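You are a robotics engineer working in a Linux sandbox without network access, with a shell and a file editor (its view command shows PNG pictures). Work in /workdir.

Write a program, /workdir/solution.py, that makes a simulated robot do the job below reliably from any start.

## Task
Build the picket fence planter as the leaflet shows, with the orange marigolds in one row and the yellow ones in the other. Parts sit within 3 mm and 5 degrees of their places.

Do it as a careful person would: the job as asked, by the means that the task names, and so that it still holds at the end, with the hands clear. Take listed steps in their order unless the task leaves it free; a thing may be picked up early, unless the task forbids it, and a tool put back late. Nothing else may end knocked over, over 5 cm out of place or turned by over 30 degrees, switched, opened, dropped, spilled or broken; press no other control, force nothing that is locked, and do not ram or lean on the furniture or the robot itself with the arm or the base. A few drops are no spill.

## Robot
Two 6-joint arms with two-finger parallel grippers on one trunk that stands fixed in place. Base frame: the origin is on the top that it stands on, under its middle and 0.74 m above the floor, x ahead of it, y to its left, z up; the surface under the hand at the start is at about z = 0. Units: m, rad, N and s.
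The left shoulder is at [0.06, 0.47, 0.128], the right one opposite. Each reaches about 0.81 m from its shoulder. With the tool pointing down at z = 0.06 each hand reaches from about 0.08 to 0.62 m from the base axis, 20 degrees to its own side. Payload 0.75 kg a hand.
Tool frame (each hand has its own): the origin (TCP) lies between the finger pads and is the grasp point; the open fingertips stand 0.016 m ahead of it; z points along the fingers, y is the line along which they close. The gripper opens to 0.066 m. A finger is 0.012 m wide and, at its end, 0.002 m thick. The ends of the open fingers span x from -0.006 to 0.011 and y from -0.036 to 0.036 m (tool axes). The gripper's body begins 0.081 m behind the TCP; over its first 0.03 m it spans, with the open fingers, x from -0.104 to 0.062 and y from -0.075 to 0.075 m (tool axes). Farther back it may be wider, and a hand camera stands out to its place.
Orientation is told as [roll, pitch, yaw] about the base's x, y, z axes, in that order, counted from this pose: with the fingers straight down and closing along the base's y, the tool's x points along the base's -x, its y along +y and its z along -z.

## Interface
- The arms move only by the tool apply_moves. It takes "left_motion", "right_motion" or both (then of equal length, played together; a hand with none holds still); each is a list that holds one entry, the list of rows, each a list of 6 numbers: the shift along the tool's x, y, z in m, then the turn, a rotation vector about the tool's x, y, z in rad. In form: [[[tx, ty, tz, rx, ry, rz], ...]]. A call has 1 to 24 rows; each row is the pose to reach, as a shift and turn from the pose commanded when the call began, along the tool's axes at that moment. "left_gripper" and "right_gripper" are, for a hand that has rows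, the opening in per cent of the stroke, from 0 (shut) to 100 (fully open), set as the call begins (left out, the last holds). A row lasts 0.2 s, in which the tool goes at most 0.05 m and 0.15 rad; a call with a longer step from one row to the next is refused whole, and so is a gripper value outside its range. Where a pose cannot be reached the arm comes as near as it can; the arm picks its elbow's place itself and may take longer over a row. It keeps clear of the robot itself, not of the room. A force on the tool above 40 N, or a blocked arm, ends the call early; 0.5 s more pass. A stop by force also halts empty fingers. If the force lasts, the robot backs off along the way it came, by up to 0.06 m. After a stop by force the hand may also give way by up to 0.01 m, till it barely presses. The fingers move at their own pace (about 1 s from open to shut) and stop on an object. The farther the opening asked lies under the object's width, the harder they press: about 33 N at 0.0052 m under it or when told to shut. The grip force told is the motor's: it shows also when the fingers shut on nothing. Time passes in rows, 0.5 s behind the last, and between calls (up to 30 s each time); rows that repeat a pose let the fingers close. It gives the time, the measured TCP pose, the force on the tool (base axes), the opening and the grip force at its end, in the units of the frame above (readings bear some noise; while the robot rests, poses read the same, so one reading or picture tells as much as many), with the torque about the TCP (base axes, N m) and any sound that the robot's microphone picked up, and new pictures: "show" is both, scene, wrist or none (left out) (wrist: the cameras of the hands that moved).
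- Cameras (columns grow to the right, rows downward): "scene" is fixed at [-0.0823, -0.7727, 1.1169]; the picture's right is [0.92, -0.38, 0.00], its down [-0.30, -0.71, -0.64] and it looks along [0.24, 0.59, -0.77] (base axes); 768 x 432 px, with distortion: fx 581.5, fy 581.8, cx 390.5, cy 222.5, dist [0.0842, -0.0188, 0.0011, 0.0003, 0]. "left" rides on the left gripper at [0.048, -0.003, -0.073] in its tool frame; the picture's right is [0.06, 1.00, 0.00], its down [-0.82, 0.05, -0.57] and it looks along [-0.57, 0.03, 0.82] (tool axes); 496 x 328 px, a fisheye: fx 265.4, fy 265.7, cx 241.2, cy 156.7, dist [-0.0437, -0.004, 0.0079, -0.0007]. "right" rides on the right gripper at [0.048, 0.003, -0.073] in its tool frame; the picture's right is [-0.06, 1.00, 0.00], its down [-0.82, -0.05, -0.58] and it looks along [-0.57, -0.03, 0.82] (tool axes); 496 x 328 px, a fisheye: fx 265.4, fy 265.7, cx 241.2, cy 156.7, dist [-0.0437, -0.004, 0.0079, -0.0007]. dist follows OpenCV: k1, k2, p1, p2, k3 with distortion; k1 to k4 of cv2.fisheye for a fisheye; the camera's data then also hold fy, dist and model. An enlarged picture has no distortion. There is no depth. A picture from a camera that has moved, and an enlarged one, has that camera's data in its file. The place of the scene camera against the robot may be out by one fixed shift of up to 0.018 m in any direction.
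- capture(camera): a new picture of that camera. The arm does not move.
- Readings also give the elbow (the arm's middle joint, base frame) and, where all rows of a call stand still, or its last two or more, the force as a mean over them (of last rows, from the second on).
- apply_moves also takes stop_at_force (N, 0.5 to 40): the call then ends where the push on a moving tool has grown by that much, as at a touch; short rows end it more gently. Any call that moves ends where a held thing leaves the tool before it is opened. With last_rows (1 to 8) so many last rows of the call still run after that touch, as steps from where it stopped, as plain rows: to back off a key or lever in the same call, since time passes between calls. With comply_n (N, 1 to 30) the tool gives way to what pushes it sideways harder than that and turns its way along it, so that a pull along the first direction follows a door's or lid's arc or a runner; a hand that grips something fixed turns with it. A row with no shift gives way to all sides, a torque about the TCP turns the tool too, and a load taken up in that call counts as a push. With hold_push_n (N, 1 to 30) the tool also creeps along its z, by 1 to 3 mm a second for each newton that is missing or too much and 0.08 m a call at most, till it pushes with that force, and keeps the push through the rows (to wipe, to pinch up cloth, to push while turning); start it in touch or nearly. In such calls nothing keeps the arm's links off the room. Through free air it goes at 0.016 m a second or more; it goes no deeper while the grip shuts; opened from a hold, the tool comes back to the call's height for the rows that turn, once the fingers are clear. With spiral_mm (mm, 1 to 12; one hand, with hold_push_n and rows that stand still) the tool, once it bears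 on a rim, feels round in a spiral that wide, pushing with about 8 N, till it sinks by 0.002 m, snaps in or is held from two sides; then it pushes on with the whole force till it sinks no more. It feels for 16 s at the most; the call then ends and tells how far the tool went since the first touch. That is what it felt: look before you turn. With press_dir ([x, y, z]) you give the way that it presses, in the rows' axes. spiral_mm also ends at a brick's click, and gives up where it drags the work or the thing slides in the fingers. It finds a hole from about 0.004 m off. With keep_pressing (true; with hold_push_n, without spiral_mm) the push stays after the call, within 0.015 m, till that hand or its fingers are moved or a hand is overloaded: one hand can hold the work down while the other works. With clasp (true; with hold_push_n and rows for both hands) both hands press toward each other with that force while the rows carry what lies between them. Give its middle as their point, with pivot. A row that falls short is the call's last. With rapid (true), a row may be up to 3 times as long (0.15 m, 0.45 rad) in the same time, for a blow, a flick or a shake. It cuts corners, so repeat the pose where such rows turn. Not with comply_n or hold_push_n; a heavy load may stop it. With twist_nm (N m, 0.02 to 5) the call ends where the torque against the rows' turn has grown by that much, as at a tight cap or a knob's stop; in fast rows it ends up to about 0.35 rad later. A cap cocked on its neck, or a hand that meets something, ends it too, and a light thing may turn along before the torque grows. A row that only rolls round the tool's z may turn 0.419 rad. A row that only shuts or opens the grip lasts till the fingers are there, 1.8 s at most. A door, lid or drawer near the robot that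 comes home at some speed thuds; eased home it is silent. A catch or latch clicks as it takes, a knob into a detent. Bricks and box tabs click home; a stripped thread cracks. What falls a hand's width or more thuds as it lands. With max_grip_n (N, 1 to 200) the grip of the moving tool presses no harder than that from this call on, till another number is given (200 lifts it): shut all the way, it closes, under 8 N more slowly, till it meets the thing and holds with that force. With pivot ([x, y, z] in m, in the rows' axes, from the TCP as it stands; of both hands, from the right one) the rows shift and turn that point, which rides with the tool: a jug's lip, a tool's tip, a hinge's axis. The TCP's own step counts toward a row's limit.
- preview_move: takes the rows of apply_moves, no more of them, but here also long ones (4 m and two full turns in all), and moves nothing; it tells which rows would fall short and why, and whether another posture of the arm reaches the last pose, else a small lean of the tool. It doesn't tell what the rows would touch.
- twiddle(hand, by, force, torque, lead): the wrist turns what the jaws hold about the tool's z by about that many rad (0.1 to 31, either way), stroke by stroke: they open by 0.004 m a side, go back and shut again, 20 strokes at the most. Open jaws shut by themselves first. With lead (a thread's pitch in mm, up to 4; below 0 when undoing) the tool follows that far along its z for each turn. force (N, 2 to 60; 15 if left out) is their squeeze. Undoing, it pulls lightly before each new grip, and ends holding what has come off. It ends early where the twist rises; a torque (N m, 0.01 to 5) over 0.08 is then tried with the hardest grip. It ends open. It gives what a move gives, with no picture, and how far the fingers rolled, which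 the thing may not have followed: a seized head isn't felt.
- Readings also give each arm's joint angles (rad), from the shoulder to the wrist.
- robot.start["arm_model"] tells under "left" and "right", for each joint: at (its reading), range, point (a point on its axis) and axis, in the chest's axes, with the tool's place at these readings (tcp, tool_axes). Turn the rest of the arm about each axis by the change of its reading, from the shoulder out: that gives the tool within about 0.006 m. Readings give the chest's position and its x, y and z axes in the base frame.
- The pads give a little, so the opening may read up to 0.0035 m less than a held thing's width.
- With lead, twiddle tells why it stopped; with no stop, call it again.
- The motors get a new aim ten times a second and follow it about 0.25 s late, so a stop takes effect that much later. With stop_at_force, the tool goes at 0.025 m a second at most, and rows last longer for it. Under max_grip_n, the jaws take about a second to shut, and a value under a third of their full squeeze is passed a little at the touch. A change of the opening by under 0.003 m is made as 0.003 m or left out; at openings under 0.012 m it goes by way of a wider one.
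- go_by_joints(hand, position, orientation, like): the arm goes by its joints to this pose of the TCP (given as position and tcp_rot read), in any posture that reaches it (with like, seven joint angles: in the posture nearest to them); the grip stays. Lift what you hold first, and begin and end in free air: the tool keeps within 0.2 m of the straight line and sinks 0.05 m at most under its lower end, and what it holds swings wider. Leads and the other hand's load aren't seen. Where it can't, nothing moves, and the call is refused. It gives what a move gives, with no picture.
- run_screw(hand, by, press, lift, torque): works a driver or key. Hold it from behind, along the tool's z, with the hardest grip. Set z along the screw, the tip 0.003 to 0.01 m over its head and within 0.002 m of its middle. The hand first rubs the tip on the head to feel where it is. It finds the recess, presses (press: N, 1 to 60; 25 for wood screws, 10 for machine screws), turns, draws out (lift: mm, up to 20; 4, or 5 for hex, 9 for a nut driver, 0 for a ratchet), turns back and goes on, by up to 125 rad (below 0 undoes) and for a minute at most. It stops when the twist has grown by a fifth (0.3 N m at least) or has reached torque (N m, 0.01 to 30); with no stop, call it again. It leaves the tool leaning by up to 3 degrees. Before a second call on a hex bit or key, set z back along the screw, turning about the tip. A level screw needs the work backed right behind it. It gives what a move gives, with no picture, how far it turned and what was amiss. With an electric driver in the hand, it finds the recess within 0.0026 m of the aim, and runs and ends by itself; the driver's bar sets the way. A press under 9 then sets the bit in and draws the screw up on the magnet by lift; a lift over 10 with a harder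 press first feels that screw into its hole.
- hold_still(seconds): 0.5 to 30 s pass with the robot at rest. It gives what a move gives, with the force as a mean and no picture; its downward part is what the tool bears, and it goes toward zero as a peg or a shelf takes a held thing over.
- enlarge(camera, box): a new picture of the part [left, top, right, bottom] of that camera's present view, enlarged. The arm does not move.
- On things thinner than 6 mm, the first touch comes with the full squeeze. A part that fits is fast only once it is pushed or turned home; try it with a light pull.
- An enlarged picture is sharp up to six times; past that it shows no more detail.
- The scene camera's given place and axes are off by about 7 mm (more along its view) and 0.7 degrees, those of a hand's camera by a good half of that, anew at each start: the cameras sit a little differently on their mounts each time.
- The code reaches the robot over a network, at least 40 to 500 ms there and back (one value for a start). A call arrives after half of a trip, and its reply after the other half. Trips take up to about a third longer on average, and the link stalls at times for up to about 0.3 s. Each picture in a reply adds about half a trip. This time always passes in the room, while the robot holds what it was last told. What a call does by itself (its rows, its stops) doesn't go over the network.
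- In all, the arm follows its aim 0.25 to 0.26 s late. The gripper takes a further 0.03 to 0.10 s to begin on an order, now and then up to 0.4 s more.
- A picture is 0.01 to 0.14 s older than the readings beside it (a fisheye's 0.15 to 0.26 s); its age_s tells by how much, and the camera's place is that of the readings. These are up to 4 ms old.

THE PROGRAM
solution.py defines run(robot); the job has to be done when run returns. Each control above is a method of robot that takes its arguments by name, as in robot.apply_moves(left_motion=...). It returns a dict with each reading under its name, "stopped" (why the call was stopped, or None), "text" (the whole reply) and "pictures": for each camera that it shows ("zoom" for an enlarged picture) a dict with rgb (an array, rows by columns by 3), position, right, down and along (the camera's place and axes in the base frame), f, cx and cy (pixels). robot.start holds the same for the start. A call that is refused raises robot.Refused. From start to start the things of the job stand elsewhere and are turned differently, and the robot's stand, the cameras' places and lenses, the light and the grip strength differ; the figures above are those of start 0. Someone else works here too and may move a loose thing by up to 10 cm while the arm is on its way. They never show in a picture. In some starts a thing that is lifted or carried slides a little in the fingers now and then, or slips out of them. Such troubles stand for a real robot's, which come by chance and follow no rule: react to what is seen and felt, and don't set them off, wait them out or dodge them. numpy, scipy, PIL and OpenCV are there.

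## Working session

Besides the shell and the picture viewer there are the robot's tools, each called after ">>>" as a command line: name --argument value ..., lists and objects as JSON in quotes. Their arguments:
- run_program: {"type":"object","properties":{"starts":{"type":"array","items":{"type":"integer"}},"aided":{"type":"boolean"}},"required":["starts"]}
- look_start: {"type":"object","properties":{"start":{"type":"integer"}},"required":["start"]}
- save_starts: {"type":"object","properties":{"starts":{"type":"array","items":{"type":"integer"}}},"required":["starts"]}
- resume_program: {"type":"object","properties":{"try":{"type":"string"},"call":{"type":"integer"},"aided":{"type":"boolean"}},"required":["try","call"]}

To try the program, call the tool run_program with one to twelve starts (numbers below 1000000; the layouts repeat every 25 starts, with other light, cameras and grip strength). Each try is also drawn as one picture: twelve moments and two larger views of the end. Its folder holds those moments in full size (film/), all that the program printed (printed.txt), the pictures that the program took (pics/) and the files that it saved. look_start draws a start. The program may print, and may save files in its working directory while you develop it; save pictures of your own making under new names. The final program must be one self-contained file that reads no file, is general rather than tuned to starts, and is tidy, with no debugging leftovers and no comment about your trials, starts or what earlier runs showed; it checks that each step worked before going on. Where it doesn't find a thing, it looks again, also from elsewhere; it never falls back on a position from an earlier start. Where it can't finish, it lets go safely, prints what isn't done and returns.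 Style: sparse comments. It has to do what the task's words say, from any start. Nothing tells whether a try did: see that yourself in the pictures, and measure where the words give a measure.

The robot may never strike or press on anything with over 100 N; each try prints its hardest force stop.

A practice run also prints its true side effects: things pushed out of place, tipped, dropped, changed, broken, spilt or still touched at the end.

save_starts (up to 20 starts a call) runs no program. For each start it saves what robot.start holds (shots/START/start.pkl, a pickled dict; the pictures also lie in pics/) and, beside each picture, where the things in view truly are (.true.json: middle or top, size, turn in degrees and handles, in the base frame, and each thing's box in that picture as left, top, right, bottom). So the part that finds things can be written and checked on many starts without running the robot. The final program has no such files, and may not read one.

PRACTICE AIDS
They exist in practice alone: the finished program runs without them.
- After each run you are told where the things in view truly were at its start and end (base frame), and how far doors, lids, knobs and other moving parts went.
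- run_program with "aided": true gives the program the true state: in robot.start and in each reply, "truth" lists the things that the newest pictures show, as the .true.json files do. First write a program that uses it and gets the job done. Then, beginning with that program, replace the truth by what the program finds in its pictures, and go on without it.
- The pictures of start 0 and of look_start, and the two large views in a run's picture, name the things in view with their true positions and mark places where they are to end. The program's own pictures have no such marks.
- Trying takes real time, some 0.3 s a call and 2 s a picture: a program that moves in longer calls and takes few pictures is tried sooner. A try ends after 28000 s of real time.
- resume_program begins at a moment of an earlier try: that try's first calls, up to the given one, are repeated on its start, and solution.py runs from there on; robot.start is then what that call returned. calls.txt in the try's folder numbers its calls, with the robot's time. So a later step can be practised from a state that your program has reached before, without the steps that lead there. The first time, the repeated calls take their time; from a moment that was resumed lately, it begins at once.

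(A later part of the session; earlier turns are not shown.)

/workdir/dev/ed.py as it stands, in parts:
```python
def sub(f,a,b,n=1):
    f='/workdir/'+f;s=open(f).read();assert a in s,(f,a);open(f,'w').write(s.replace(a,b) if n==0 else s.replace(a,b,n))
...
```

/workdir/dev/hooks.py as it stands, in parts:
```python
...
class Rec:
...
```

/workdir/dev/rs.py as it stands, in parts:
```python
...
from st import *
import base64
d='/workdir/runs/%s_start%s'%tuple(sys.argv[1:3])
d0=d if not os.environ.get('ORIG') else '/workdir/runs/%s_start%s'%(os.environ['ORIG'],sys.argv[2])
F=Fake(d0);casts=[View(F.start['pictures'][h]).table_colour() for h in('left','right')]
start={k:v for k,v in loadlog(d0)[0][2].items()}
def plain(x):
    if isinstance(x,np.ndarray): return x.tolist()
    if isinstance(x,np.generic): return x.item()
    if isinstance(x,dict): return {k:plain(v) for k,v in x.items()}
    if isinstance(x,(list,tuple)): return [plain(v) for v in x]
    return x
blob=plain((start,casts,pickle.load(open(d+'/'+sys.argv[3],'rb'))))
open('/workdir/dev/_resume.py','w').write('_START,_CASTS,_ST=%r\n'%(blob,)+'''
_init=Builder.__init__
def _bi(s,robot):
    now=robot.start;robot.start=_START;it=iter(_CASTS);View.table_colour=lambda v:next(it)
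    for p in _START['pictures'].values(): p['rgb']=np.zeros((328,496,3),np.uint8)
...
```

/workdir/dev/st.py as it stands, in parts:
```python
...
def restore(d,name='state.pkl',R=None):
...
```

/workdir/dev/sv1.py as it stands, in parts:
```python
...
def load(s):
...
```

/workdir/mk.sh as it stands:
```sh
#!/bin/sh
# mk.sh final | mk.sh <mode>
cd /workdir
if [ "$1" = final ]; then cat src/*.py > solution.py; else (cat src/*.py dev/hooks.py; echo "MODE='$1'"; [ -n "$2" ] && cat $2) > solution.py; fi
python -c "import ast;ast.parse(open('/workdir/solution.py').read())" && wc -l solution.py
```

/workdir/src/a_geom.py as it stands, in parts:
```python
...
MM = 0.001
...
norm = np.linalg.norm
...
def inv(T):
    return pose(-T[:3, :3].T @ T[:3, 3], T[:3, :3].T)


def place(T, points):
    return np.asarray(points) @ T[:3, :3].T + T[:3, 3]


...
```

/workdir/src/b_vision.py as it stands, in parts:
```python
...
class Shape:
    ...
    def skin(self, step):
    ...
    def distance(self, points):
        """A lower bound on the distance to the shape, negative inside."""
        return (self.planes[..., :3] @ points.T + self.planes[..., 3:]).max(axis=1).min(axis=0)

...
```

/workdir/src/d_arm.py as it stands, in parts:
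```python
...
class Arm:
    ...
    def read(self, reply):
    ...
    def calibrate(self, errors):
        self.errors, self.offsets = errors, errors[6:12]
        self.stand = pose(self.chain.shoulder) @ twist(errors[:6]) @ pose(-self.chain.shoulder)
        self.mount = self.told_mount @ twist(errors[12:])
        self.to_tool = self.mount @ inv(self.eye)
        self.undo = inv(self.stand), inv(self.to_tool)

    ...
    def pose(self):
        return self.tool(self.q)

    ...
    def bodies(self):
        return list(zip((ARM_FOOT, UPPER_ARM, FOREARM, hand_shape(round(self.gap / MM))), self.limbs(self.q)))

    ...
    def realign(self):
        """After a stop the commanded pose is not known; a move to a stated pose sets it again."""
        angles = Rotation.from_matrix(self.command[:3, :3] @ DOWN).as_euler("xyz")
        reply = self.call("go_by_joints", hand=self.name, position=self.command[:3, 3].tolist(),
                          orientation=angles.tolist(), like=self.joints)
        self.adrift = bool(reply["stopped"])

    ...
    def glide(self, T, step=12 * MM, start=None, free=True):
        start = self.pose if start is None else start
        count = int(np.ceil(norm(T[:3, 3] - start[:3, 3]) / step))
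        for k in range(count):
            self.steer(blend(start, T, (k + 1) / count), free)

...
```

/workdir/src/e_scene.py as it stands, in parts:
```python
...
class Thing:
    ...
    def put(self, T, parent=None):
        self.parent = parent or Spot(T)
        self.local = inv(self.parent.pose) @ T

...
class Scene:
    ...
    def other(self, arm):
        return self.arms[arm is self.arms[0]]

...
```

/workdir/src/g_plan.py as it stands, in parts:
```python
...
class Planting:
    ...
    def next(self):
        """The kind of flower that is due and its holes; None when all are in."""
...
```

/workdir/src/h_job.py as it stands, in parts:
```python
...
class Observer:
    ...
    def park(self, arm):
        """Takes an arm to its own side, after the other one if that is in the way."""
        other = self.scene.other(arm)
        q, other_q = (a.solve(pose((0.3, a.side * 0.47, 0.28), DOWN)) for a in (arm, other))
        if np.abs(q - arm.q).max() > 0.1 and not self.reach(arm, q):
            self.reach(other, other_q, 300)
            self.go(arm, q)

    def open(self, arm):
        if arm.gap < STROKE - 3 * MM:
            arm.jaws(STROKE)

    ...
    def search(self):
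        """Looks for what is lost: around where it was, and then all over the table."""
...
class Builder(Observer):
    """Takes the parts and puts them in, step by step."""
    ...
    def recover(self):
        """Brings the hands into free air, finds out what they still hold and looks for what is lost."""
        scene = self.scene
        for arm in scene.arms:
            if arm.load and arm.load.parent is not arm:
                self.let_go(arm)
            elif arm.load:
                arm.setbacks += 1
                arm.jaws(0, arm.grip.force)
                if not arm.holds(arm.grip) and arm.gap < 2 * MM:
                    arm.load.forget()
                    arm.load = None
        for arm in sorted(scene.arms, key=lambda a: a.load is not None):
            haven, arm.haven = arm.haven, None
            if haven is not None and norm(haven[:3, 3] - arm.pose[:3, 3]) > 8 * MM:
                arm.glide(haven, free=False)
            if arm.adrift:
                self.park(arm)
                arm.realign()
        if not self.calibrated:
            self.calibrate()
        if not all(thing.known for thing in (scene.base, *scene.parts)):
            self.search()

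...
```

```bash
cd /workdir/dev && cat rt.py; cat > aa.py <<'EOF'
from st import *
def log(d):
    f=open(d+'/log.pkl','rb');L=[]
    while True:
        try: L.append(pickle.load(f))
        except EOFError: return L
if __name__=='__main__':
    d='/workdir/runs/030_start140';L=log(d)
    sc=restore(d,'end.pkl')
    for n in list(range(666,698)):
        r=L[n][2]
        if 'left_position' not in r: continue
        for a in sc.arms: a.read(r)
        l,rr=sc.arms
        D=[[min(s2.distance(place(inv(T2)@T1,s1.skin(10*MM))).min(),.3)*1000 for s2,T2 in l.bodies()[1:]] for s1,T1 in rr.bodies()[1:]]
        print(n,L[n][0],[k for k in L[n][1] if 'motion' in k],len(next((v[0] for k,v in L[n][1].items() if 'motion' in k),[])),'L',(l.reading[:3,3]*1000).round(),'R',(rr.reading[:3,3]*1000).round(),rr.q.round(3),np.array(D).round().ravel())
EOF
python aa.py
```

```text
from st import *
from multiprocessing import Pool
def lagged(Q,tau=.2):
    q=Q[0].copy();out=[]
    for a,b in zip(Q,Q[1:]+Q[-1:]):
        for s in np.arange(1,9)/8:
            q=q+(a+(b-a)*s-q)*(1-np.exp(-.025/tau));out.append(q)
    return out
def job(d):
    sc=restore(d,'end.pkl');P=Planting(sc);R=[]
    for f in sc.flowers:
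        seat=next((s for s in P.seats if f.known and sits(f,s)),None)
        if not seat: continue
        pl=Planner(sc,f.kind,[seat],skip=[f])
        for arm in sc.arms:
            G=[f.kind.grips[k] for k in rng.permutation(len(f.kind.grips))]
            c=next(((g,p) for g in G for p in [pl.placing(arm,g)] if p.cost<2.5),None)
            if not c: continue
            g,p=c;home=arm.q;arm.q=arm.solve(backed(shifted(seat.parent.pose@p.local@g.pose,p.stop*EZ),BACK_OFF));arm.gap=g.loose
            room=Room(sc,arm);t=time.process_time();route=room.route(home,1000);t=time.process_time()-t
            if route:
                arm.command=arm.chain.forward(arm.q+arm.TRIM);rows=[];arm.play=lambda p,**k:rows.extend(p);arm.LEAD=0;arm.travel(route)
                Q=[arm.q]+[q-arm.TRIM for q in rows]
                R.append([room.posture(arm.q)*1000,min(map(room.posture,lagged(Q,1e-3)))*1000,min(map(room.posture,lagged(Q)))*1000,len(route),t,len(rows)])
            else: R.append([room.posture(arm.q)*1000,99,99,0,t,0])
            arm.q=home;arm.gap=STROKE
    return R
if __name__=='__main__':
    R=np.vstack([r for r in Pool(os.cpu_count()).map(job,sorted(glob.glob('/workdir/runs/02[25]_start*'))) if r])
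    np.set_printoptions(precision=1)
    print(len(R),'fail',(R[:,3]==0).sum());print(np.percentile(R,[0,2,10,50,90,100],axis=0));print(R[np.argsort(R[:,2]-R[:,0].clip(0,15))[:10]])
666 apply_moves ['right_motion'] 1 L [232. -54. 206.] R [ 484. -147.   97.] [ 0.99   0.933  0.951 -1.129  1.748  1.891] [300. 201.  63. 300. 117.  27. 300. 172.  56.]
667 apply_moves ['right_motion'] 1 L [232. -54. 206.] R [ 484. -147.   96.] [ 0.99   0.933  0.951 -1.125  1.747  1.891] [300. 200.  62. 300. 117.  27. 300. 172.  56.]
668 apply_moves ['right_motion'] 1 L [232. -54. 206.] R [ 484. -147.   97.] [ 0.99   0.933  0.95  -1.124  1.747  1.891] [300. 200.  62. 300. 117.  27. 300. 172.  56.]
669 apply_moves ['right_motion'] 2 L [232. -54. 206.] R [ 479. -140.  100.] [ 1.004  0.94   0.921 -1.12   1.764  1.881] [300. 198.  62. 298. 113.  22. 300. 168.  55.]
670 apply_moves ['right_motion'] 2 L [232. -54. 205.] R [ 473. -132.  102.] [ 1.021  0.95   0.896 -1.12   1.784  1.875] [300. 196.  63. 291. 107.  17. 299. 161.  53.]
671 apply_moves ['right_motion'] 2 L [232. -54. 205.] R [ 466. -124.  106.] [ 1.039  0.963  0.857 -1.119  1.814  1.852] [300. 193.  62. 282. 101.   9. 289. 155.  48.]
672 apply_moves ['right_motion'] 2 L [232. -54. 205.] R [ 459. -118.  109.] [ 1.054  0.972  0.828 -1.114  1.835  1.838] [300. 191.  60. 274.  96.   5. 281. 149.  46.]
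673 apply_moves ['right_motion'] 2 L [232. -54. 205.] R [ 453. -111.  110.] [ 1.07   0.99   0.788 -1.114  1.861  1.818] [300. 189.  61. 267.  91.   1. 274. 144.  47.]
674 apply_moves ['right_motion'] 24 L [232. -54. 205.] R [ 452. -111.  110.] [ 1.07   0.99   0.789 -1.114  1.861  1.818] [300. 188.  61. 267.  91.   1. 273. 144.  48.]
675 apply_moves ['right_motion'] 21 L [232. -54. 204.] R [ 452. -111.  110.] [ 1.07   0.991  0.787 -1.114  1.863  1.817] [300. 188.  60. 266.  92.   1. 273. 144.  48.]
676 apply_moves ['right_motion'] 21 L [232. -54. 204.] R [ 452. -111.  110.] [ 1.07   0.991  0.788 -1.114  1.863  1.818] [300. 188.  60. 266.  92.   1. 273. 144.  48.]
677 apply_moves ['right_motion'] 22 L [232. -54. 204.] R [ 452. -111.  110.] [ 1.07   0.991  0.788 -1.115  1.863  1.818] [300. 188.  60. 266.  91.   1. 273. 144.  48.]
678 apply_moves ['right_motion'] 20 L [232. -54. 204.] R [ 452. -111.  110.] [ 1.07   0.993  0.786 -1.115  1.864  1.817] [300. 188.  60. 266.  91.   1. 273. 144.  48.]
679 apply_moves ['right_motion'] 24 L [232. -55. 204.] R [ 452. -111.  110.] [ 1.071  0.991  0.789 -1.115  1.864  1.818] [300. 188.  60. 266.  91.   1. 273. 143.  48.]
680 apply_moves ['right_motion'] 22 L [232. -55. 204.] R [ 452. -111.  110.] [ 1.071  0.991  0.789 -1.115  1.864  1.818] [300. 188.  60. 266.  90.   1. 273. 143.  47.]
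681 apply_moves ['right_motion'] 18 L [232. -55. 204.] R [ 452. -111.  110.] [ 1.071  0.992  0.787 -1.114  1.865  1.817] [300. 188.  60. 266.  91.   1. 272. 143.  48.]
682 apply_moves ['right_motion'] 19 L [232. -55. 204.] R [ 452. -111.  110.] [ 1.071  0.992  0.787 -1.114  1.865  1.817] [300. 188.  60. 266.  91.   1. 272. 143.  48.]
683 apply_moves ['right_motion'] 22 L [232. -55. 204.] R [ 452. -111.  110.] [ 1.071  0.992  0.787 -1.114  1.865  1.817] [300. 188.  60. 266.  91.   1. 272. 143.  48.]
684 apply_moves ['right_motion'] 20 L [232. -55. 204.] R [ 452. -110.  110.] [ 1.071  0.99   0.79  -1.114  1.863  1.818] [300. 187.  59. 266.  90.   0. 272. 143.  47.]
685 apply_moves ['right_motion'] 19 L [232. -55. 204.] R [ 452. -110.  110.] [ 1.071  0.992  0.786 -1.114  1.865  1.817] [300. 187.  59. 265.  91.   1. 271. 144.  48.]
686 apply_moves ['right_motion'] 19 L [232. -55. 203.] R [ 452. -110.  110.] [ 1.071  0.992  0.786 -1.114  1.865  1.817] [300. 188.  60. 266.  91.   1. 272. 144.  48.]
687 apply_moves ['right_motion'] 24 L [232. -55. 203.] R [ 452. -110.  110.] [ 1.071  0.991  0.788 -1.114  1.864  1.818] [300. 188.  59. 266.  91.   1. 272. 144.  48.]
688 apply_moves ['right_motion'] 20 L [232. -55. 203.] R [ 452. -110.  110.] [ 1.071  0.99   0.788 -1.114  1.864  1.818] [300. 188.  59. 266.  91.   1. 272. 144.  48.]
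689 apply_moves ['right_motion'] 21 L [232. -55. 203.] R [ 452. -110.  110.] [ 1.071  0.991  0.788 -1.114  1.864  1.817] [300. 188.  59. 265.  91.   1. 272. 144.  48.]
690 apply_moves ['right_motion'] 19 L [232. -55. 203.] R [ 452. -110.  110.] [ 1.071  0.992  0.786 -1.115  1.865  1.817] [300. 188.  59. 265.  91.   1. 272. 144.  48.]
691 apply_moves ['right_motion'] 18 L [232. -55. 203.] R [ 452. -111.  110.] [ 1.071  0.991  0.787 -1.115  1.865  1.818] [300. 188.  59. 265.  91.   1. 272. 144.  48.]
692 apply_moves ['right_motion'] 23 L [232. -55. 203.] R [ 452. -111.  110.] [ 1.071  0.991  0.787 -1.115  1.865  1.818] [300. 188.  59. 265.  91.   1. 272. 144.  48.]
693 apply_moves ['right_motion'] 24 L [232. -55. 203.] R [ 452. -111.  110.] [ 1.071  0.991  0.787 -1.115  1.865  1.818] [300. 188.  59. 265.  91.   1. 272. 144.  48.]
694 apply_moves ['right_motion'] 20 L [232. -55. 203.] R [ 452. -111.  110.] [ 1.071  0.991  0.787 -1.115  1.865  1.818] [300. 187.  59. 265.  91.   1. 271. 144.  48.]
695 apply_moves ['left_motion'] 24 L [299. 481. 286.] R [ 452. -110.  110.] [ 1.071  0.991  0.788 -1.116  1.865  1.818] [300. 300. 300. 300. 300. 300. 300. 300. 300.]
696 apply_moves ['right_motion'] 21 L [298. 481. 285.] R [ 298. -462.  283.] [ 0.001 -0.382  1.771  0.039  1.753 -0.063] [300. 300. 300. 300. 300. 300. 300. 300. 300.]
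697 go_by_joints [] 0 L [298. 481. 285.] R [ 298. -462.  283.] [ 0.014 -0.381  1.77   0.024  1.754 -0.054] [300. 300. 300. 300. 300. 300. 300. 300. 300.]
```

```bash
cd /workdir && cp -r src old/src8 && sed -n 80,140p dev/hooks.py | cut -c1-260; cd dev && cat ed.py && python - <<'EOF'
from ed import *
sub(H,'''        for arm in sorted(scene.arms, key=lambda a: a.load is not None):
            haven, arm.haven = arm.haven, None
            if haven is not None and norm(haven[:3, 3] - arm.pose[:3, 3]) > 8 * MM:
                arm.glide(haven, free=False)
            if arm.adrift:
                self.park(arm)
                arm.realign()
''','''        for arm in sorted(scene.arms, key=lambda a: (a.load is not None, a.adrift)):
            haven, arm.haven = arm.haven, None
            if haven is not None and norm(haven[:3, 3] - arm.pose[:3, 3]) > 8 * MM:
                arm.glide(haven, free=False)
            if arm.adrift or scene.other(arm).adrift:
                self.park(arm)
            if arm.adrift:
                arm.realign()
''')
EOF
diff -r ../src ../old/src8
```

```text
def _ti(s, *a):
    dbg('TROUBLE', *a, [f.name for f in traceback.extract_stack()[-6:-1] if f.name not in ('new', 'steer')]); _tr(s, *a)
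    if _S['b']: dump(_S['b'].scene, 'tr%d.pkl' % _S['n'])
Trouble.__init__ = _ti
def dump(sc, name):
    pickle.dump(dict(arms=[(a.errors, a.eye) for a in sc.arms], things=[t.pose if t.known else None for t in sc.things], q=[(a.q, a.gap, a.load and sc.things.index(a.load), a.grip and tuple(a.grip)) for a in sc.arms]), open(name, 'wb'))
_cal = Builder.calibrate
def _c(s):
    _S['b'] = s; _cal(s); dump(s.scene, 'state.pkl')
    dbg('trust', np.sort(s.scene.adjust())[:12], len(s.scene.marks))
    for a in s.scene.arms: dbg(a.name, (a.errors * 1000).round(1))
    if MODE == 'survey': raise KeyboardInterrupt
Builder.calibrate = _c
_run = run
def run(robot):
    try: _run(Rec(robot))
    except KeyboardInterrupt: pass
    except Exception: dbg(traceback.format_exc()); print(traceback.format_exc()[-600:])
    if _S['b']: dump(_S['b'].scene, 'end.pkl')
    dbg('cpu', time.process_time())
def sub(f,a,b,n=1):
    f='/workdir/'+f;s=open(f).read();assert a in s,(f,a);open(f,'w').write(s.replace(a,b) if n==0 else s.replace(a,b,n))
def between(f,a,b,new):
    f='/workdir/'+f;s=open(f).read();i=s.index(a);j=s.index(b,i) if b else len(s);open(f,'w').write(s[:i]+new+s[j:])
A,B,C,D,E,F,G,H,K='src/a_geom.py src/b_vision.py src/c_parts.py src/d_arm.py src/e_scene.py src/f_motion.py src/g_plan.py src/h_job.py dev/hooks.py'.split()
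diff -r ../src/h_job.py ../old/src8/h_job.py
492c492
<         for arm in sorted(scene.arms, key=lambda a: (a.load is not None, a.adrift)):
---
>         for arm in sorted(scene.arms, key=lambda a: a.load is not None):
496,497d495
<             if arm.adrift or scene.other(arm).adrift:
<                 self.park(arm)
498a497
>                 self.park(arm)
```

```bash
cd /workdir && for s in 134 136 139 141 143; do echo == $s; grep "TROUBLE\|!!" runs/030_start$s/dbg.txt | cut -c1-170; done
```

```text
== 134
 681 c359 TROUBLE the short panel is not seen in the hand ['advance', 'deliver', 'hand_over', 'measure_load']
== 136
 190 c84 TROUBLE the two cameras do not agree on where the base and the stem block are ['run', 'build', 'recover', '_c', 'calibrate']
== 139
 601 c327 TROUBLE the long panel does not go in ['build', 'advance', 'deliver', 'insert']
== 141
1007 c556 TROUBLE the yellow marigold is not where it was ['build', 'advance', 'fetch', 'pick_up', 'locate']
== 143
 421 c198 TROUBLE the long panel does not go in ['build', 'advance', 'deliver', 'insert']
1240 c608 TROUBLE the orange marigold does not go in ['build', 'advance', 'deliver', 'insert']
```

```bash
cd /workdir && grep -n "scene.other(arm).adrift" src/h_job.py && sed -n 1,110p src/e_scene.py
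```

```text
496:            if arm.adrift or scene.other(arm).adrift:


# ---------------------------------------------------------------- what is where

Look = namedtuple("Look", "arm q view gap other_q other_bodies")
Mark = namedtuple("Mark", "arm q spot seen weight")
ON_TABLE = vec(5 * MM, 5 * MM, 0.5 * MM, 0.003, 0.003, 0.05)
CELL = 4 * MM
GRID = np.stack(np.meshgrid(np.arange(-0.1, 0.9, CELL), np.arange(-0.8, 0.64, CELL), [0], indexing="ij"), -1)[:, :, 0]


class Spot:
    """A place where a thing rests."""

    def __init__(self, T):
        self.pose = T


class Thing:
    """A thing at a spot, in a hand or on another thing."""

    def __init__(self, kind, parent=None, local=None):
        self.kind, self.parent, self.local = kind, parent, local
        self.last, self.tried = None, []

    @property
    def known(self):
        return self.parent is not None and getattr(self.parent, "known", True)

    @property
    def pose(self):
        return self.parent.pose @ self.local

    def put(self, T, parent=None):
        self.parent = parent or Spot(T)
        self.local = inv(self.parent.pose) @ T

    def forget(self):
        if self.known:
            self.last = self.pose
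        self.parent = None

    def reluctance(self, arm, grip):
        """An extra cost for the arms and grips that were tried on it before."""
        return sum(0.3 + 0.5 * (old is grip) for who, old in self.tried if who is arm)

    def points(self, step=12 * MM):
        return place(self.pose, self.kind.hull.skin(step))

    def features(self):
        return place(self.pose, self.kind.hull.features)


def level(T):
    return flat(T[0, 3], T[1, 3], yaw_of(T))


def stalk_pose(shape, heart, axis):
    return pose(heart - shape.heart * axis, frame(axis, vec(1e-4, 0, -1)))


class Scene:
    """The things on the table and the calibration of both arms, from the hands' pictures."""

    def __init__(self, robot):
        self.robot = robot
        self.arms = [Arm(self.call, robot.start, name) for name in ("left", "right")]
        self.base, self.block, self.leaflet, self.carton = map(Thing, (BASE, BLOCK, LEAFLET, CARTON))
        self.stands = [Thing(STAND), Thing(STAND)]
        self.holders = [Thing(LONG_HOLDER), Thing(SHORT_HOLDER)]
        self.panels = [Thing(kind, holder, pose(vec(0, y, 8) * MM))
                       for kind, holder in zip((LONG, SHORT), self.holders) for y in (28, -28)]
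        self.flowers = [Thing(kind) for kind in (ORANGE, YELLOW) for _ in range(3)]
        self.things = [self.block, self.leaflet, self.base, *self.holders, *self.stands, self.carton,
                       *self.panels, *self.flowers]
        self.parts = [self.block, *self.panels, *self.flowers]
        self.marks = []

    def call(self, control, **arguments):
        try:
            reply = getattr(self.robot, control)(**arguments)
        except self.robot.Refused as refusal:
            raise Trouble(f"{control} was refused: {refusal}") from refusal
        if "left_position" in reply:
            for arm in self.arms:
                arm.read(reply)
        return reply

    def other(self, arm):
        return self.arms[arm is self.arms[0]]

    def look(self, arm, points=None):
        view, other = arm.picture(points), self.other(arm)
        return Look(arm, arm.chain.inverse(view.told @ inv(arm.told_mount)), view, arm.gap, other.q, other.bodies())

    def blockers(self, skip):
        return [(t.kind.hull, t.pose, 0.8 * MM) for t in self.things if t.known and t not in skip]

    def white_things(self):
        return [(POSTS if t is self.base else t.kind.hull, t.pose, 3 * MM) for t in (self.base, self.leaflet, *self.panels) if t.known]

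    def sight(self, look, skip, camera=None):
        camera = look.arm.tool(look.q) @ look.arm.eye if camera is None else camera
        robot = [(fingers_shape(round(look.gap / MM)), camera @ inv(look.arm.eye)), *look.other_bodies]
        return Sight(look.view, camera, [(*body, 1.5 * MM) for body in robot] + self.blockers(skip))

    def mark(self, look, thing, fit):
        """Takes a thing at rest as a landmark."""
        seen = inv(look.arm.tool(look.q) @ look.arm.eye) @ fit.pose
        A = adjoint(inv(seen))
```

```bash
cd /workdir && python - <<'EOF'
import base64
b=base64.b64encode(open('runs/030_start140/tr674.pkl','rb').read()).decode()
open('dev/x9.py','w').write('''
import base64
def run(robot):
    b=Builder(Rec(robot));sc=b.scene;S=pickle.loads(base64.b64decode("%s"));b.calibrated=True
    for a,(e,eye) in zip(sc.arms,S['arms']): a.eye=eye;a.calibrate(e)
    for t,T in zip(sc.things,S['things']):
        if T is not None: t.put(T,t.parent if isinstance(t.parent,Thing) and t.parent.known else None)
    for a in sc.arms: a.command=a.reading
    try: b.park(sc.arms[1]);print('parked at once')
    except Trouble as e:
        print('trouble',e)
        for k in range(4):
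            try: b.recover();print('recovered',k);break
            except Trouble as e: print('again',e)
    for a in sc.arms: print(a.name,a.pose[:3,3],a.adrift)
'''%b)
EOF
./mk.sh full dev/x9.py
```

```text
2166 solution.py
```

>>> resume_program --try "030_start140" --call 673

```text
start 140: the program crashed; ended at 1123 s after 0 calls; force stops 0; side effects: none; picture: runs/031_start140/film.png
truly, at the start (base frame, m): planter base middle [0.423, -0.162, 0.035], turned -3.0 degrees; stem block middle [0.228, -0.149, 0.018], turned 85.0 degrees; long fence panel middle [0.428, 0.23, 0.043], turned -98.0 degrees; long fence panel middle [0.484, 0.222, 0.043], turned -98.0 degrees; short fence panel middle [0.356, -0.379, 0.043], turned -102.0 degrees; short fence panel middle [0.411, -0.39, 0.043], turned -102.0 degrees; plastic marigold middle [0.339, 0.189, 0.012], turned -179.0 degrees; plastic marigold middle [0.459, -0.014, 0.011], turned 169.0 degrees; plastic marigold middle [0.376, 0.002, 0.011], turned -39.0 degrees; plastic marigold middle [0.053, -0.184, 0.01], turned 0.0 degrees; plastic marigold middle [0.238, -0.357, 0.011], turned -102.0 degrees; plastic marigold middle [0.243, -0.45, 0.01], turned -158.0 degrees; flower stand middle [0.295, 0.065, 0.02], turned 0.0 degrees; long panel holder middle [0.456, 0.226, 0.01], turned -98.0 degrees; flower stand middle [0.295, -0.265, 0.02], turned 0.0 degrees; leaflet middle [0.647, -0.058, 0.133], turned -88.0 degrees
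truly, at the end (base frame, m): planter base middle [0.424, -0.161, 0.035], turned -4.0 degrees; stem block middle [0.425, -0.16, 0.03], turned -4.0 degrees; long fence panel middle [0.422, -0.202, 0.047], turned 176.0 degrees; long fence panel middle [0.427, -0.118, 0.047], turned 176.0 degrees; short fence panel middle [0.338, -0.155, 0.047], turned -94.0 degrees; short fence panel middle [0.512, -0.166, 0.047], turned 86.0 degrees; plastic marigold middle [0.342, 0.189, 0.011], turned -179.0 degrees; plastic marigold middle [0.458, -0.183, 0.082], turned -166.0 degrees; plastic marigold middle [0.376, 0.002, 0.011], turned -39.0 degrees; plastic marigold middle [0.364, -0.171, 0.082], turned 95.0 degrees; plastic marigold middle [0.491, -0.149, 0.067], turned -130.0 degrees; plastic marigold middle [0.414, -0.18, 0.082], turned -152.0 degrees; leaflet middle [0.647, -0.058, 0.133], turned -88.0 degrees; flower stand middle [0.295, 0.065, 0.02], turned 0.0 degrees; flower stand middle [0.295, -0.265, 0.02], turned 0.0 degrees; short panel holder middle [0.384, -0.384, 0.01], turned -102.0 degrees
sj/5wrMKAc1nP+dhqdgkR9c/VxNUsvG/sr+QXpi0Lt3vP0BQ+Zz2lqw/s/MMBxtgx7+Z+tlVL5BTP2aLjEExn6y/xRk1GS/z7z+D/ZAqENWGPwAAAAAAAAAAAAAAAAAAAAAAAAAAAAAAAAAAAAAAAPA/lHSUYmgFaAhLAIWUaAqHlFKUKEsBSwRLBIaUaBKJQ4BLqHjdWOzHv+bycT0Xb++/i/lCtoGshz8AjGJlaYHaP0QmId07Yu8/0FX7+Pf3x7+G+jPHXmysvxHo7nwDhse/6nC0YV8HrT8XOfZof39PP/QLtqHR8u8/te9jT9vHhz8AAAAAAAAAAAAAAAAAAAAAAAAAAAAAAAAAAAAAAADwP5R0lGJoBWgISwCFlGgKh5RSlChLAUsESwSGlGgSiUOAjjxzVRmEt7/+SRy+oA7oP0y1PwYy5eS/nqny7LmK2j/XZ+U2eM+6v9Tma+/dGeW/nfNS1pPS5788O+vnIuakP172PHofsO+/8xwsOk8lSLwHcEJDx9TBP7ywMkzAaGE/AAAAAAAAAAAAAAAAAAAAAAAAAAAAAAAAAAAAAAAA8D+UdJRiaAVoCEsAhZRoCoeUUpQoSwFLBEsEhpRoEolDgOSe7/5KSGq/0BtrqWn+77/s/UmmJ+OTv/BZkUmt39U/qsLDkrbbxD/slWS0JyiUv+zb/YnkkO8/xO8+En7fwD9onJtxdZLvv6EiUwJnGx48o4vze7/cxD9fjMBy1mdTPwAAAAAAAAAAAAAAAAAAAAAAAAAAAAAAAAAAAAAAAPA/lHSUYmgFaAhLAIWUaAqHlFKUKEsBSwRLBIaUaBKJQ4DYxxTFc+jkP1FDdGOXOeg/tCTkRPaWYz/0YYNVnXbfP8DMtNmZOei/Y6HS2Vbo5D9N0phn1TFzPzBzC6OU78O/g5CzsUFDYD/Cm+8B0vRzvz979vni/+8/HVApRcZciT8AAAAAAAAAAAAAAAAAAAAAAAAAAAAAAAAAAAAAAADwP5R0lGJljAFxlF2UKChoBWgISwCFlGgKh5RSlChLAUsGhZRoEolDMNRXp16RrPe/FRPOkcbB1T+wl+BnQ6r2P+WggnoBluo/zMSX4jy37z/Qv21WjVjzv5R0lGJHP7DlYEGJN0xOKGgFaAhLAIWUaAqHlFKUKEsBSwRLBIaUaBKJQ4CrTFjoerbrP6Y45fupkZ48////////3z+Gp1fKMsSRvwdcFDMmpqE8AAAAAAAA8L8AAAAAAAAAAAAAAAAAAAAA////////3z8GXBQzJ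qaRPKtMWOh6tuu/sGs521qfrT8AAAAAAAAAAAAAAAAAAAAAAAAAAAAAAAAAAAAAAADwP5R0lGJoA4wGc2NhbGFylJOUaBJDCG14eqUsQ3w/lIaUUpRoqGgSQwi4HoXrUbiOP5SGlFKUaKhoEkMIexSuR+F6lD+UhpRSlGioaBJDCPnFkl8s+dk/lIaUUpRLyHSUdJQoaAVoCEsAhZRoCoeUUpQoSwFLBoWUaBKJQzBKTmMsRB7xP9lQs8AXsu8/p/9XKyY96T+649xZrdPxv1P7Too3yP0/mNagbQAY/T+UdJRiRz+UeuFHrhR7TihoBWgISwCFlGgKh5RSlChLAUsESwSGlGgSiUOA9QuKdKjj1b8AAAAAAAAAABwtUkL2Ee4/PpG+G3/Sg78AAAAAAAAAAAAAAAAAAPA/AAAAAAAAAAAAAAAAAAAAABwtUkL2Ee6/AAAAAAAAAAD1C4p0qOPVv9A42LksSbE/AAAAAAAAAAAAAAAAAAAAAAAAAAAAAAAAAAAAAAAA8D+UdJRiaKhoEkMIPN9PjZducj+UhpRSlGioaBJDCHsUrkfhepQ/lIaUUpRoqGgSQwg830+Nl26SP5SGlFKURz/RtOgbToG2Sw90lHSUZXUu"));b.calibrated=True
  File "solution.py", line 1765, in __init__
    super().__init__(robot)
    ~~~~~~~~~~~~~~~~^^^^^^^
  File "solution.py", line 1529, in __init__
    self.scene, self.calibrated = Scene(robot), False
                                  ~~~~~^^^^^^^
  File "solution.py", line 872, in __init__
    self.arms = [Arm(self.call, robot.start, name) for name in ("left", "right")]
                 ~~~^^^^^^^^^^^^^^^^^^^^^^^^^^^^^^
  File "solution.py", line 653, in __init__
    view = View(start["pictures"][name])
                ~~~~~~~~~~~~~~~~~^^^^^^
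KeyError: 'left'
```

```bash
cd /workdir && python - <<'EOF'
s=open('dev/x9.py').read()
import re
m=re.search(r'"([A-Za-z0-9+/=]{200,})"',s)
s=s.replace(m.group(0),'_BLOB')
s='\n_BLOB='+m.group(0)+s
s=s.replace("def run(robot):\n","def run(robot):\n    robot.start['pictures']={c:robot.capture(camera=c)['pictures'][c] for c in ('left','right')}\n")
open('dev/x9.py','w').write(s)
EOF
./mk.sh full dev/x9.py
```

```text
2168 solution.py
```

>>> resume_program --try "030_start140" --call 673

```text
start 140: the program ran to its end; ended at 1136 s after 6 calls; force stops 0; side effects: none; picture: runs/032_start140/film.png
truly, at the start (base frame, m): planter base middle [0.423, -0.162, 0.035], turned -3.0 degrees; stem block middle [0.228, -0.149, 0.018], turned 85.0 degrees; long fence panel middle [0.428, 0.23, 0.043], turned -98.0 degrees; long fence panel middle [0.484, 0.222, 0.043], turned -98.0 degrees; short fence panel middle [0.356, -0.379, 0.043], turned -102.0 degrees; short fence panel middle [0.411, -0.39, 0.043], turned -102.0 degrees; plastic marigold middle [0.339, 0.189, 0.012], turned -179.0 degrees; plastic marigold middle [0.459, -0.014, 0.011], turned 169.0 degrees; plastic marigold middle [0.376, 0.002, 0.011], turned -39.0 degrees; plastic marigold middle [0.053, -0.184, 0.01], turned 0.0 degrees; plastic marigold middle [0.238, -0.357, 0.011], turned -102.0 degrees; plastic marigold middle [0.243, -0.45, 0.01], turned -158.0 degrees; flower stand middle [0.295, 0.065, 0.02], turned 0.0 degrees; long panel holder middle [0.456, 0.226, 0.01], turned -98.0 degrees; flower stand middle [0.295, -0.265, 0.02], turned 0.0 degrees; leaflet middle [0.647, -0.058, 0.133], turned -88.0 degrees
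truly, at the end (base frame, m): planter base middle [0.424, -0.161, 0.035], turned -4.0 degrees; stem block middle [0.425, -0.16, 0.03], turned -4.0 degrees; long fence panel middle [0.422, -0.202, 0.047], turned 176.0 degrees; long fence panel middle [0.427, -0.118, 0.047], turned 176.0 degrees; short fence panel middle [0.338, -0.155, 0.047], turned -94.0 degrees; short fence panel middle [0.512, -0.166, 0.047], turned 86.0 degrees; plastic marigold middle [0.342, 0.189, 0.011], turned -179.0 degrees; plastic marigold middle [0.458, -0.183, 0.082], turned -166.0 degrees; plastic marigold middle [0.376, 0.002, 0.011], turned -39.0 degrees; plastic marigold middle [0.364, -0.171, 0.082], turned 95.0 degrees; plastic marigold middle [0.491, -0.149, 0.067], turned -130.0 degrees; plastic marigold middle [0.414, -0.18, 0.082], turned -152.0 degrees; short panel holder middle [0.384, -0.384, 0.01], turned -102.0 degrees; flower stand middle [0.295, -0.265, 0.02], turned 0.0 degrees; long panel holder middle [0.456, 0.226, 0.01], turned -98.0 degrees
trouble the right arm stopped: out of reach
recovered 0
left [0.3  0.47 0.28] False
right [ 0.3  -0.47  0.28] False
```

```bash
cd /workdir && rm dev/x9.py; grep -l Traceback runs/*/dbg.txt runs/*/printed.txt 2>/dev/null; cat src/g_plan.py
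```

```text
runs/031_start140/printed.txt


# ---------------------------------------------------------------- choosing grips

Seat = namedtuple("Seat", "parent local entry hover stops")
Placing = namedtuple("Placing", "cost seat local stop")
Pick = namedtuple("Pick", "cost arm part grip turn")
Meeting = namedtuple("Meeting", "cost q grip turn")
Nudge = namedtuple("Nudge", "cost arm flower pose way")
NO_WAY = Placing(np.inf, None, None, None)
BACK_OFF = 50 * MM
HAND_OVER = 2.5
JAW_PLAY, PETAL_REACH = 1.2 * MM, 19.2 * MM


def sits(part, seat):
    off = nearest(inv(seat.parent.pose @ seat.local) @ part.pose, part.kind.turns, pose())
    mouth = part.kind.hull.feet + seat.entry * EZ
    return norm(place(off, mouth) - mouth, axis=1).max() < 3 * MM and off[2, 2] > np.cos(5.5 * DEG)


def head_offset(flower, seat):
    """How far the head leans off its hole: the mean of what its place and the stem's slope tell."""
    relative = inv(seat.parent.pose @ seat.local) @ flower.pose
    head, foot = place(relative, np.outer((flower.kind.shape.heart, BLOCK_TOP / 2), EZ))
    return (head - foot / 2)[:2]


def cornered(flower, seat):
    """A tall flower that leans into a corner of its square hole stands too far from its place."""
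    offset = np.abs(head_offset(flower, seat))
    return offset.min() > 2.3 * MM and norm(offset) > 5.3 * MM


def strain(room, stations, floor=0.0):
    """The cost of passing through stations, each a tool pose and an opening; infinite if barred."""
    arm, postures, space = room.arm, [], FAR
    for T, _ in stations:
        postures.append(arm.solve(T))
        if postures[-1] is None or np.abs(postures[-1] - postures[0]).max() > 1.2:
            return np.inf
    for T, gap in stations:
        space = min(space, room.hand(T, gap, floor))
        if space < 0.8 * MM:
            return np.inf
    if any(room.forearm(q) < 6 * MM for q in postures):
        return np.inf
    return 4 * max(0.3 - min(map(arm.ease, postures)), 0) + 2 * max(1 - space / (4.5 * MM), 0)


class Planner:
    """Finds ways for one kind of part into its seats, with hand-overs where one arm cannot do it all."""

    def __init__(self, scene, kind, seats=(), coming=(), skip=()):
        self.scene, self.kind, self.seats, self.coming = scene, kind, seats, coming
        self.rooms = {arm: Room(scene, arm, skip, True, coming) for arm in scene.arms}
        self.known = {}

    def recall(self, work, arm, grip, *more):
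        key = work.__name__, arm, grip.pose.tobytes(), more
            self.known[key] = work(arm, grip, *more)

    def try_seat(self, arm, grip, seat, local):
        home = seat.parent.pose @ local @ grip.pose
        best = NO_WAY
        if arm.solve(shifted(home, seat.hover * EZ)) is not None:
            for stop, extra in seat.stops:
                T, loose = shifted(home, stop * EZ), grip.loose
                if extra < best.cost:
                    cost = extra + strain(self.rooms[arm], [
                        (T, loose), (T, grip.width), (backed(T, 20 * MM), loose), (backed(T, BACK_OFF), loose),
                        (shifted(home, (stop + seat.hover) / 2 * EZ), loose), (shifted(home, seat.hover * EZ), loose)])
                    best = min(best, Placing(cost, seat, local, stop), key=lambda p: p.cost)
        return best

    def placing(self, arm, grip):
        return min((self.try_seat(arm, grip, seat, seat.local @ turn) for seat in self.seats for turn in self.kind.turns),
                   key=lambda p: p.cost)

    def offers(self, arm, grip):
        """Postures in which the arm holds the part out to the other one."""
        middle, rolls, postures = place(inv(grip.pose), self.kind.hull.middle), range(0, 360, 45), []
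        for spot, yaw, pitch, roll in itertools.product(((0.26, 0, 0.26), (0.33, 0, 0.28)), (40, 65, 90, 115), (25, 45, 65), rolls):
            R = rot(EZ * -arm.side * yaw * DEG) @ rot(EY * -pitch * DEG) @ DOWN @ rot(EZ * roll * DEG)
            postures.append(arm.solve(pose(spot - R @ middle, R), 0.2))
        return sorted((q for q in postures if q is not None), key=lambda q: -arm.ease(q))

    def meeting(self, arm, held, grip):
        taker, (points, berth) = self.scene.other(arm), hand_skin(round(grip.opening / MM))
        for turn in self.kind.turns:
            relative = inv(held.pose) @ turn @ grip.pose
            if norm(place(relative, FINGERTIP * EZ) - FINGERTIP * EZ) < 17 * MM:
                continue
            offers = [q for q in self.recall(self.offers, arm, held) if taker.solve(arm.tool(q) @ relative, 0.2) is not None]
            if offers and all((hand_shape(round(gap / MM)).distance(place(backed(relative, by), points)) - berth).min() > 5 * MM
                              for gap in (held.width, held.loose) for by in (0, BACK_OFF / 2)):
                for q in offers:
                    given, taken = arm.tool(q), arm.tool(q) @ relative
                    if all(strain(self.rooms[who], [(T, STROKE), (backed(T, BACK_OFF), STROKE)]) < 0.5
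                           for who, T in ((arm, given), (taker, taken))):
                        return q, turn
        return None

    def hand_over(self, arm, held, more):
        """The best hand-over after which the part gets home with so many more of them at most."""
        taker = self.scene.other(arm)
        costs = [grip.cost + self.onward(taker, grip, more) + (arm.load.reluctance(taker, grip) if arm.load else 0)
                 for grip in self.kind.grips]
        for cost, grip in sorted(zip(costs, self.kind.grips), key=lambda pair: pair[0])[:30]:
            met = self.meeting(arm, held, grip) if cost < np.inf else None
            if met:
                return Meeting(cost + HAND_OVER, met[0], grip, met[1])
        return Meeting(np.inf, None, None, None)

    def onward(self, arm, grip, hand_overs):
        if not self.seats:
            return 0.0
        cost = self.recall(self.placing, arm, grip).cost
        if hand_overs and cost > HAND_OVER + 0.5:
            cost = min(cost, self.recall(self.hand_over, arm, grip, hand_overs - 1).cost)
        return cost

    def picks(self, part, arm):
        room = Room(self.scene, arm, [part], True, self.coming)
        floor = np.clip(part.points()[:, 2].min(), -2 * MM, 0) - 2 * MM
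        for grip in self.kind.grips:
            options = []
            for turn in self.kind.turns:
                T = part.pose @ turn @ grip.pose
                if T[2, 2] < -0.3 and abs(T[2, 1]) < 0.75:
                    stations = [(backed(T, by), grip.opening) for by in (0, 20 * MM, BACK_OFF)]
                    stations += [(T, grip.width), (shifted(T, BACK_OFF * EZ), grip.width)]
                    cost = grip.cost + part.reluctance(arm, grip) + 3 * abs(T[2, 1]) + strain(room, stations, floor)
                    options.append(Pick(cost, arm, part, grip, turn))
            yield from sorted((p for p in options if p.cost < np.inf), key=lambda p: p.cost)[:1]

    def pick(self, parts):
        picks = sorted((p for part in parts for arm in self.scene.arms for p in self.picks(part, arm)), key=lambda p: p.cost)
        best, least = None, np.inf
        for hand_overs in range(3):
            for pick in picks:
                if pick.cost + hand_overs * (HAND_OVER + 0.5) + 0.2 < least:
                    total = pick.cost + self.onward(pick.arm, pick.grip, hand_overs)
                    if total < least:
                        best, least = pick._replace(cost=total), total
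        return best


class Planting:
    """Chooses the rows and the order of the holes so that no flower bars the way for a later one."""
    KINDS = (ORANGE, YELLOW)
    LAYOUTS = [frozenset((hole, (hole // 3 + swap) % 2) for hole in range(6)) for swap in (0, 1)]

    def __init__(self, scene):
        stops = [(BLOCK_TOP - depth * MM, cost) for depth, cost in ((28, 0), (20, 0.2), (15, 0.7), (11, 1.6))]
        self.scene, self.planned_at = scene, pose()
        self.seats = [Seat(scene.block, pose(hole - BLOCK_TOP * EZ), BLOCK_TOP, BLOCK_TOP + 48 * MM, stops) for hole in HOLES]

    @cache
    def effort(self, hole, colour, planted):
        scene, kind = self.scene, self.KINDS[colour]
        coming = [(self.KINDS[c].hull, scene.block.pose @ self.seats[h].local) for h, c in planted]
        planner = Planner(scene, kind, [self.seats[hole]], coming, scene.flowers)
        costs = []
        for arm in scene.arms:
            costs.append(9.0)
            for grip in sorted(kind.grips, key=lambda g: g.cost):
                if grip.pose[2, 2] < 0 and grip.cost + 0.5 < costs[-1]:
                    costs[-1] = min(costs[-1], grip.cost + planner.placing(arm, grip).cost)
        return min(costs) + 0.3 * min(max(costs), 4)

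    def choices(self, planted, layout):
        """The flowers that may come next, each with the least effort to finish after it."""
        wanted = layout - planted
        return [(self.effort(*step, planted) + min(self.choices(planted | {step}, layout), default=[0])[0], step)
                for step in wanted if step[1] == min(colour for _, colour in wanted)]

    def next(self):
        """The kind of flower that is due and its holes; None when all are in."""
        if norm(place(self.scene.block.pose, HOLES) - place(self.planned_at, HOLES), axis=1).max() > 15 * MM:
            self.planned_at = self.scene.block.pose
            self.effort.cache_clear()
        standing = {(hole, self.KINDS[1] is flower.kind) for hole, seat in enumerate(self.seats)
                    for flower in self.scene.flowers if flower.known and sits(flower, seat)}
        most = max(len(layout & standing) for layout in self.LAYOUTS)
        choices = sorted(choice for layout in self.LAYOUTS if len(layout & standing) == most
                         for choice in self.choices(layout & standing, layout))
        if not choices:
            return None
        holes = {hole for effort, (hole, _) in choices if effort < choices[0][0] + 0.6}
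        return self.KINDS[choices[0][1][1]], [self.seats[hole] for hole in sorted(holes)]


def nudges(scene, flower, seat):
    """Poses in which one closing finger moves a flower's head from a corner to the middle of a side."""
    heart, offset = place(flower.pose, flower.kind.shape.heart * EZ), head_offset(flower, seat)
    for arm, axis in itertools.product(scene.arms, (0, 1)):
        room, along = Room(scene, arm, [flower], True), -np.sign(offset[axis]) * seat.parent.pose[:3, axis]
        past = np.interp(abs(offset[1 - axis]) / MM, (3, 4.5), (2, 0.5)) * MM
        goal = heart + (abs(offset[axis]) + past) * along
        for aside, tilt, slant, roll in itertools.product((0, 0.2, -0.2, 0.4, -0.4), np.arange(-72, 73, 12) * DEG,
                                                          (0, 0.25, -0.25), HALF_TURNS):
            way = rot(EZ * aside) @ along
            R = rot(way * tilt) @ frame(-EZ, cross(EZ, way)) @ rot(EX * slant)
            T = pose(goal + JAW_PLAY * way, R) @ roll @ pose((5 * MM - FINGERTIP) * EZ)
            cost = strain(room, [(backed(T, by), STROKE) for by in (0, 20 * MM, BACK_OFF)] + [(T, 38 * MM)])
            if cost < np.inf:
                yield Nudge(cost + 5 * aside ** 2 + abs(slant) + 0.2 * tilt ** 2, arm, flower, T, way)


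def clear_seats(scene, arm):
    """Free places on the table where the arm can lay its load down; the roomiest first."""
    kind, held, room = arm.load.kind, inv(arm.load.local), Room(scene, arm, alone=True)
    rest = min(kind.rests, key=lambda T: min((T @ turn @ held)[2, 2] for turn in kind.turns))
    spots = [(arm.chain.shoulder * (1, 1, 0) + out * heading(-arm.side * yaw * DEG), -arm.side * yaw * DEG)
             for out in (0.36, 0.4, 0.32, 0.44, 0.28, 0.48) for yaw in range(-10, 100, 8)]
    site = (scene.base.pose if scene.base.known else scene.base.last)[:3, 3]
    for berth, turn in itertools.product((50, 35, 20), (0, 0.8, -0.8, 1.6, -1.6)):
        for spot, yaw in spots:
            T = flat(*spot[:2], yaw + turn)
            if (abs(spot[1]) < 0.5 and norm(spot - site) > 0.22
                    and room.around(place(T @ rest, kind.hull.skin(12 * MM)), berth * MM, -1) > 0):
                yield Seat(Spot(T), rest, 0, BACK_OFF, [(3 * MM, 0)])
```

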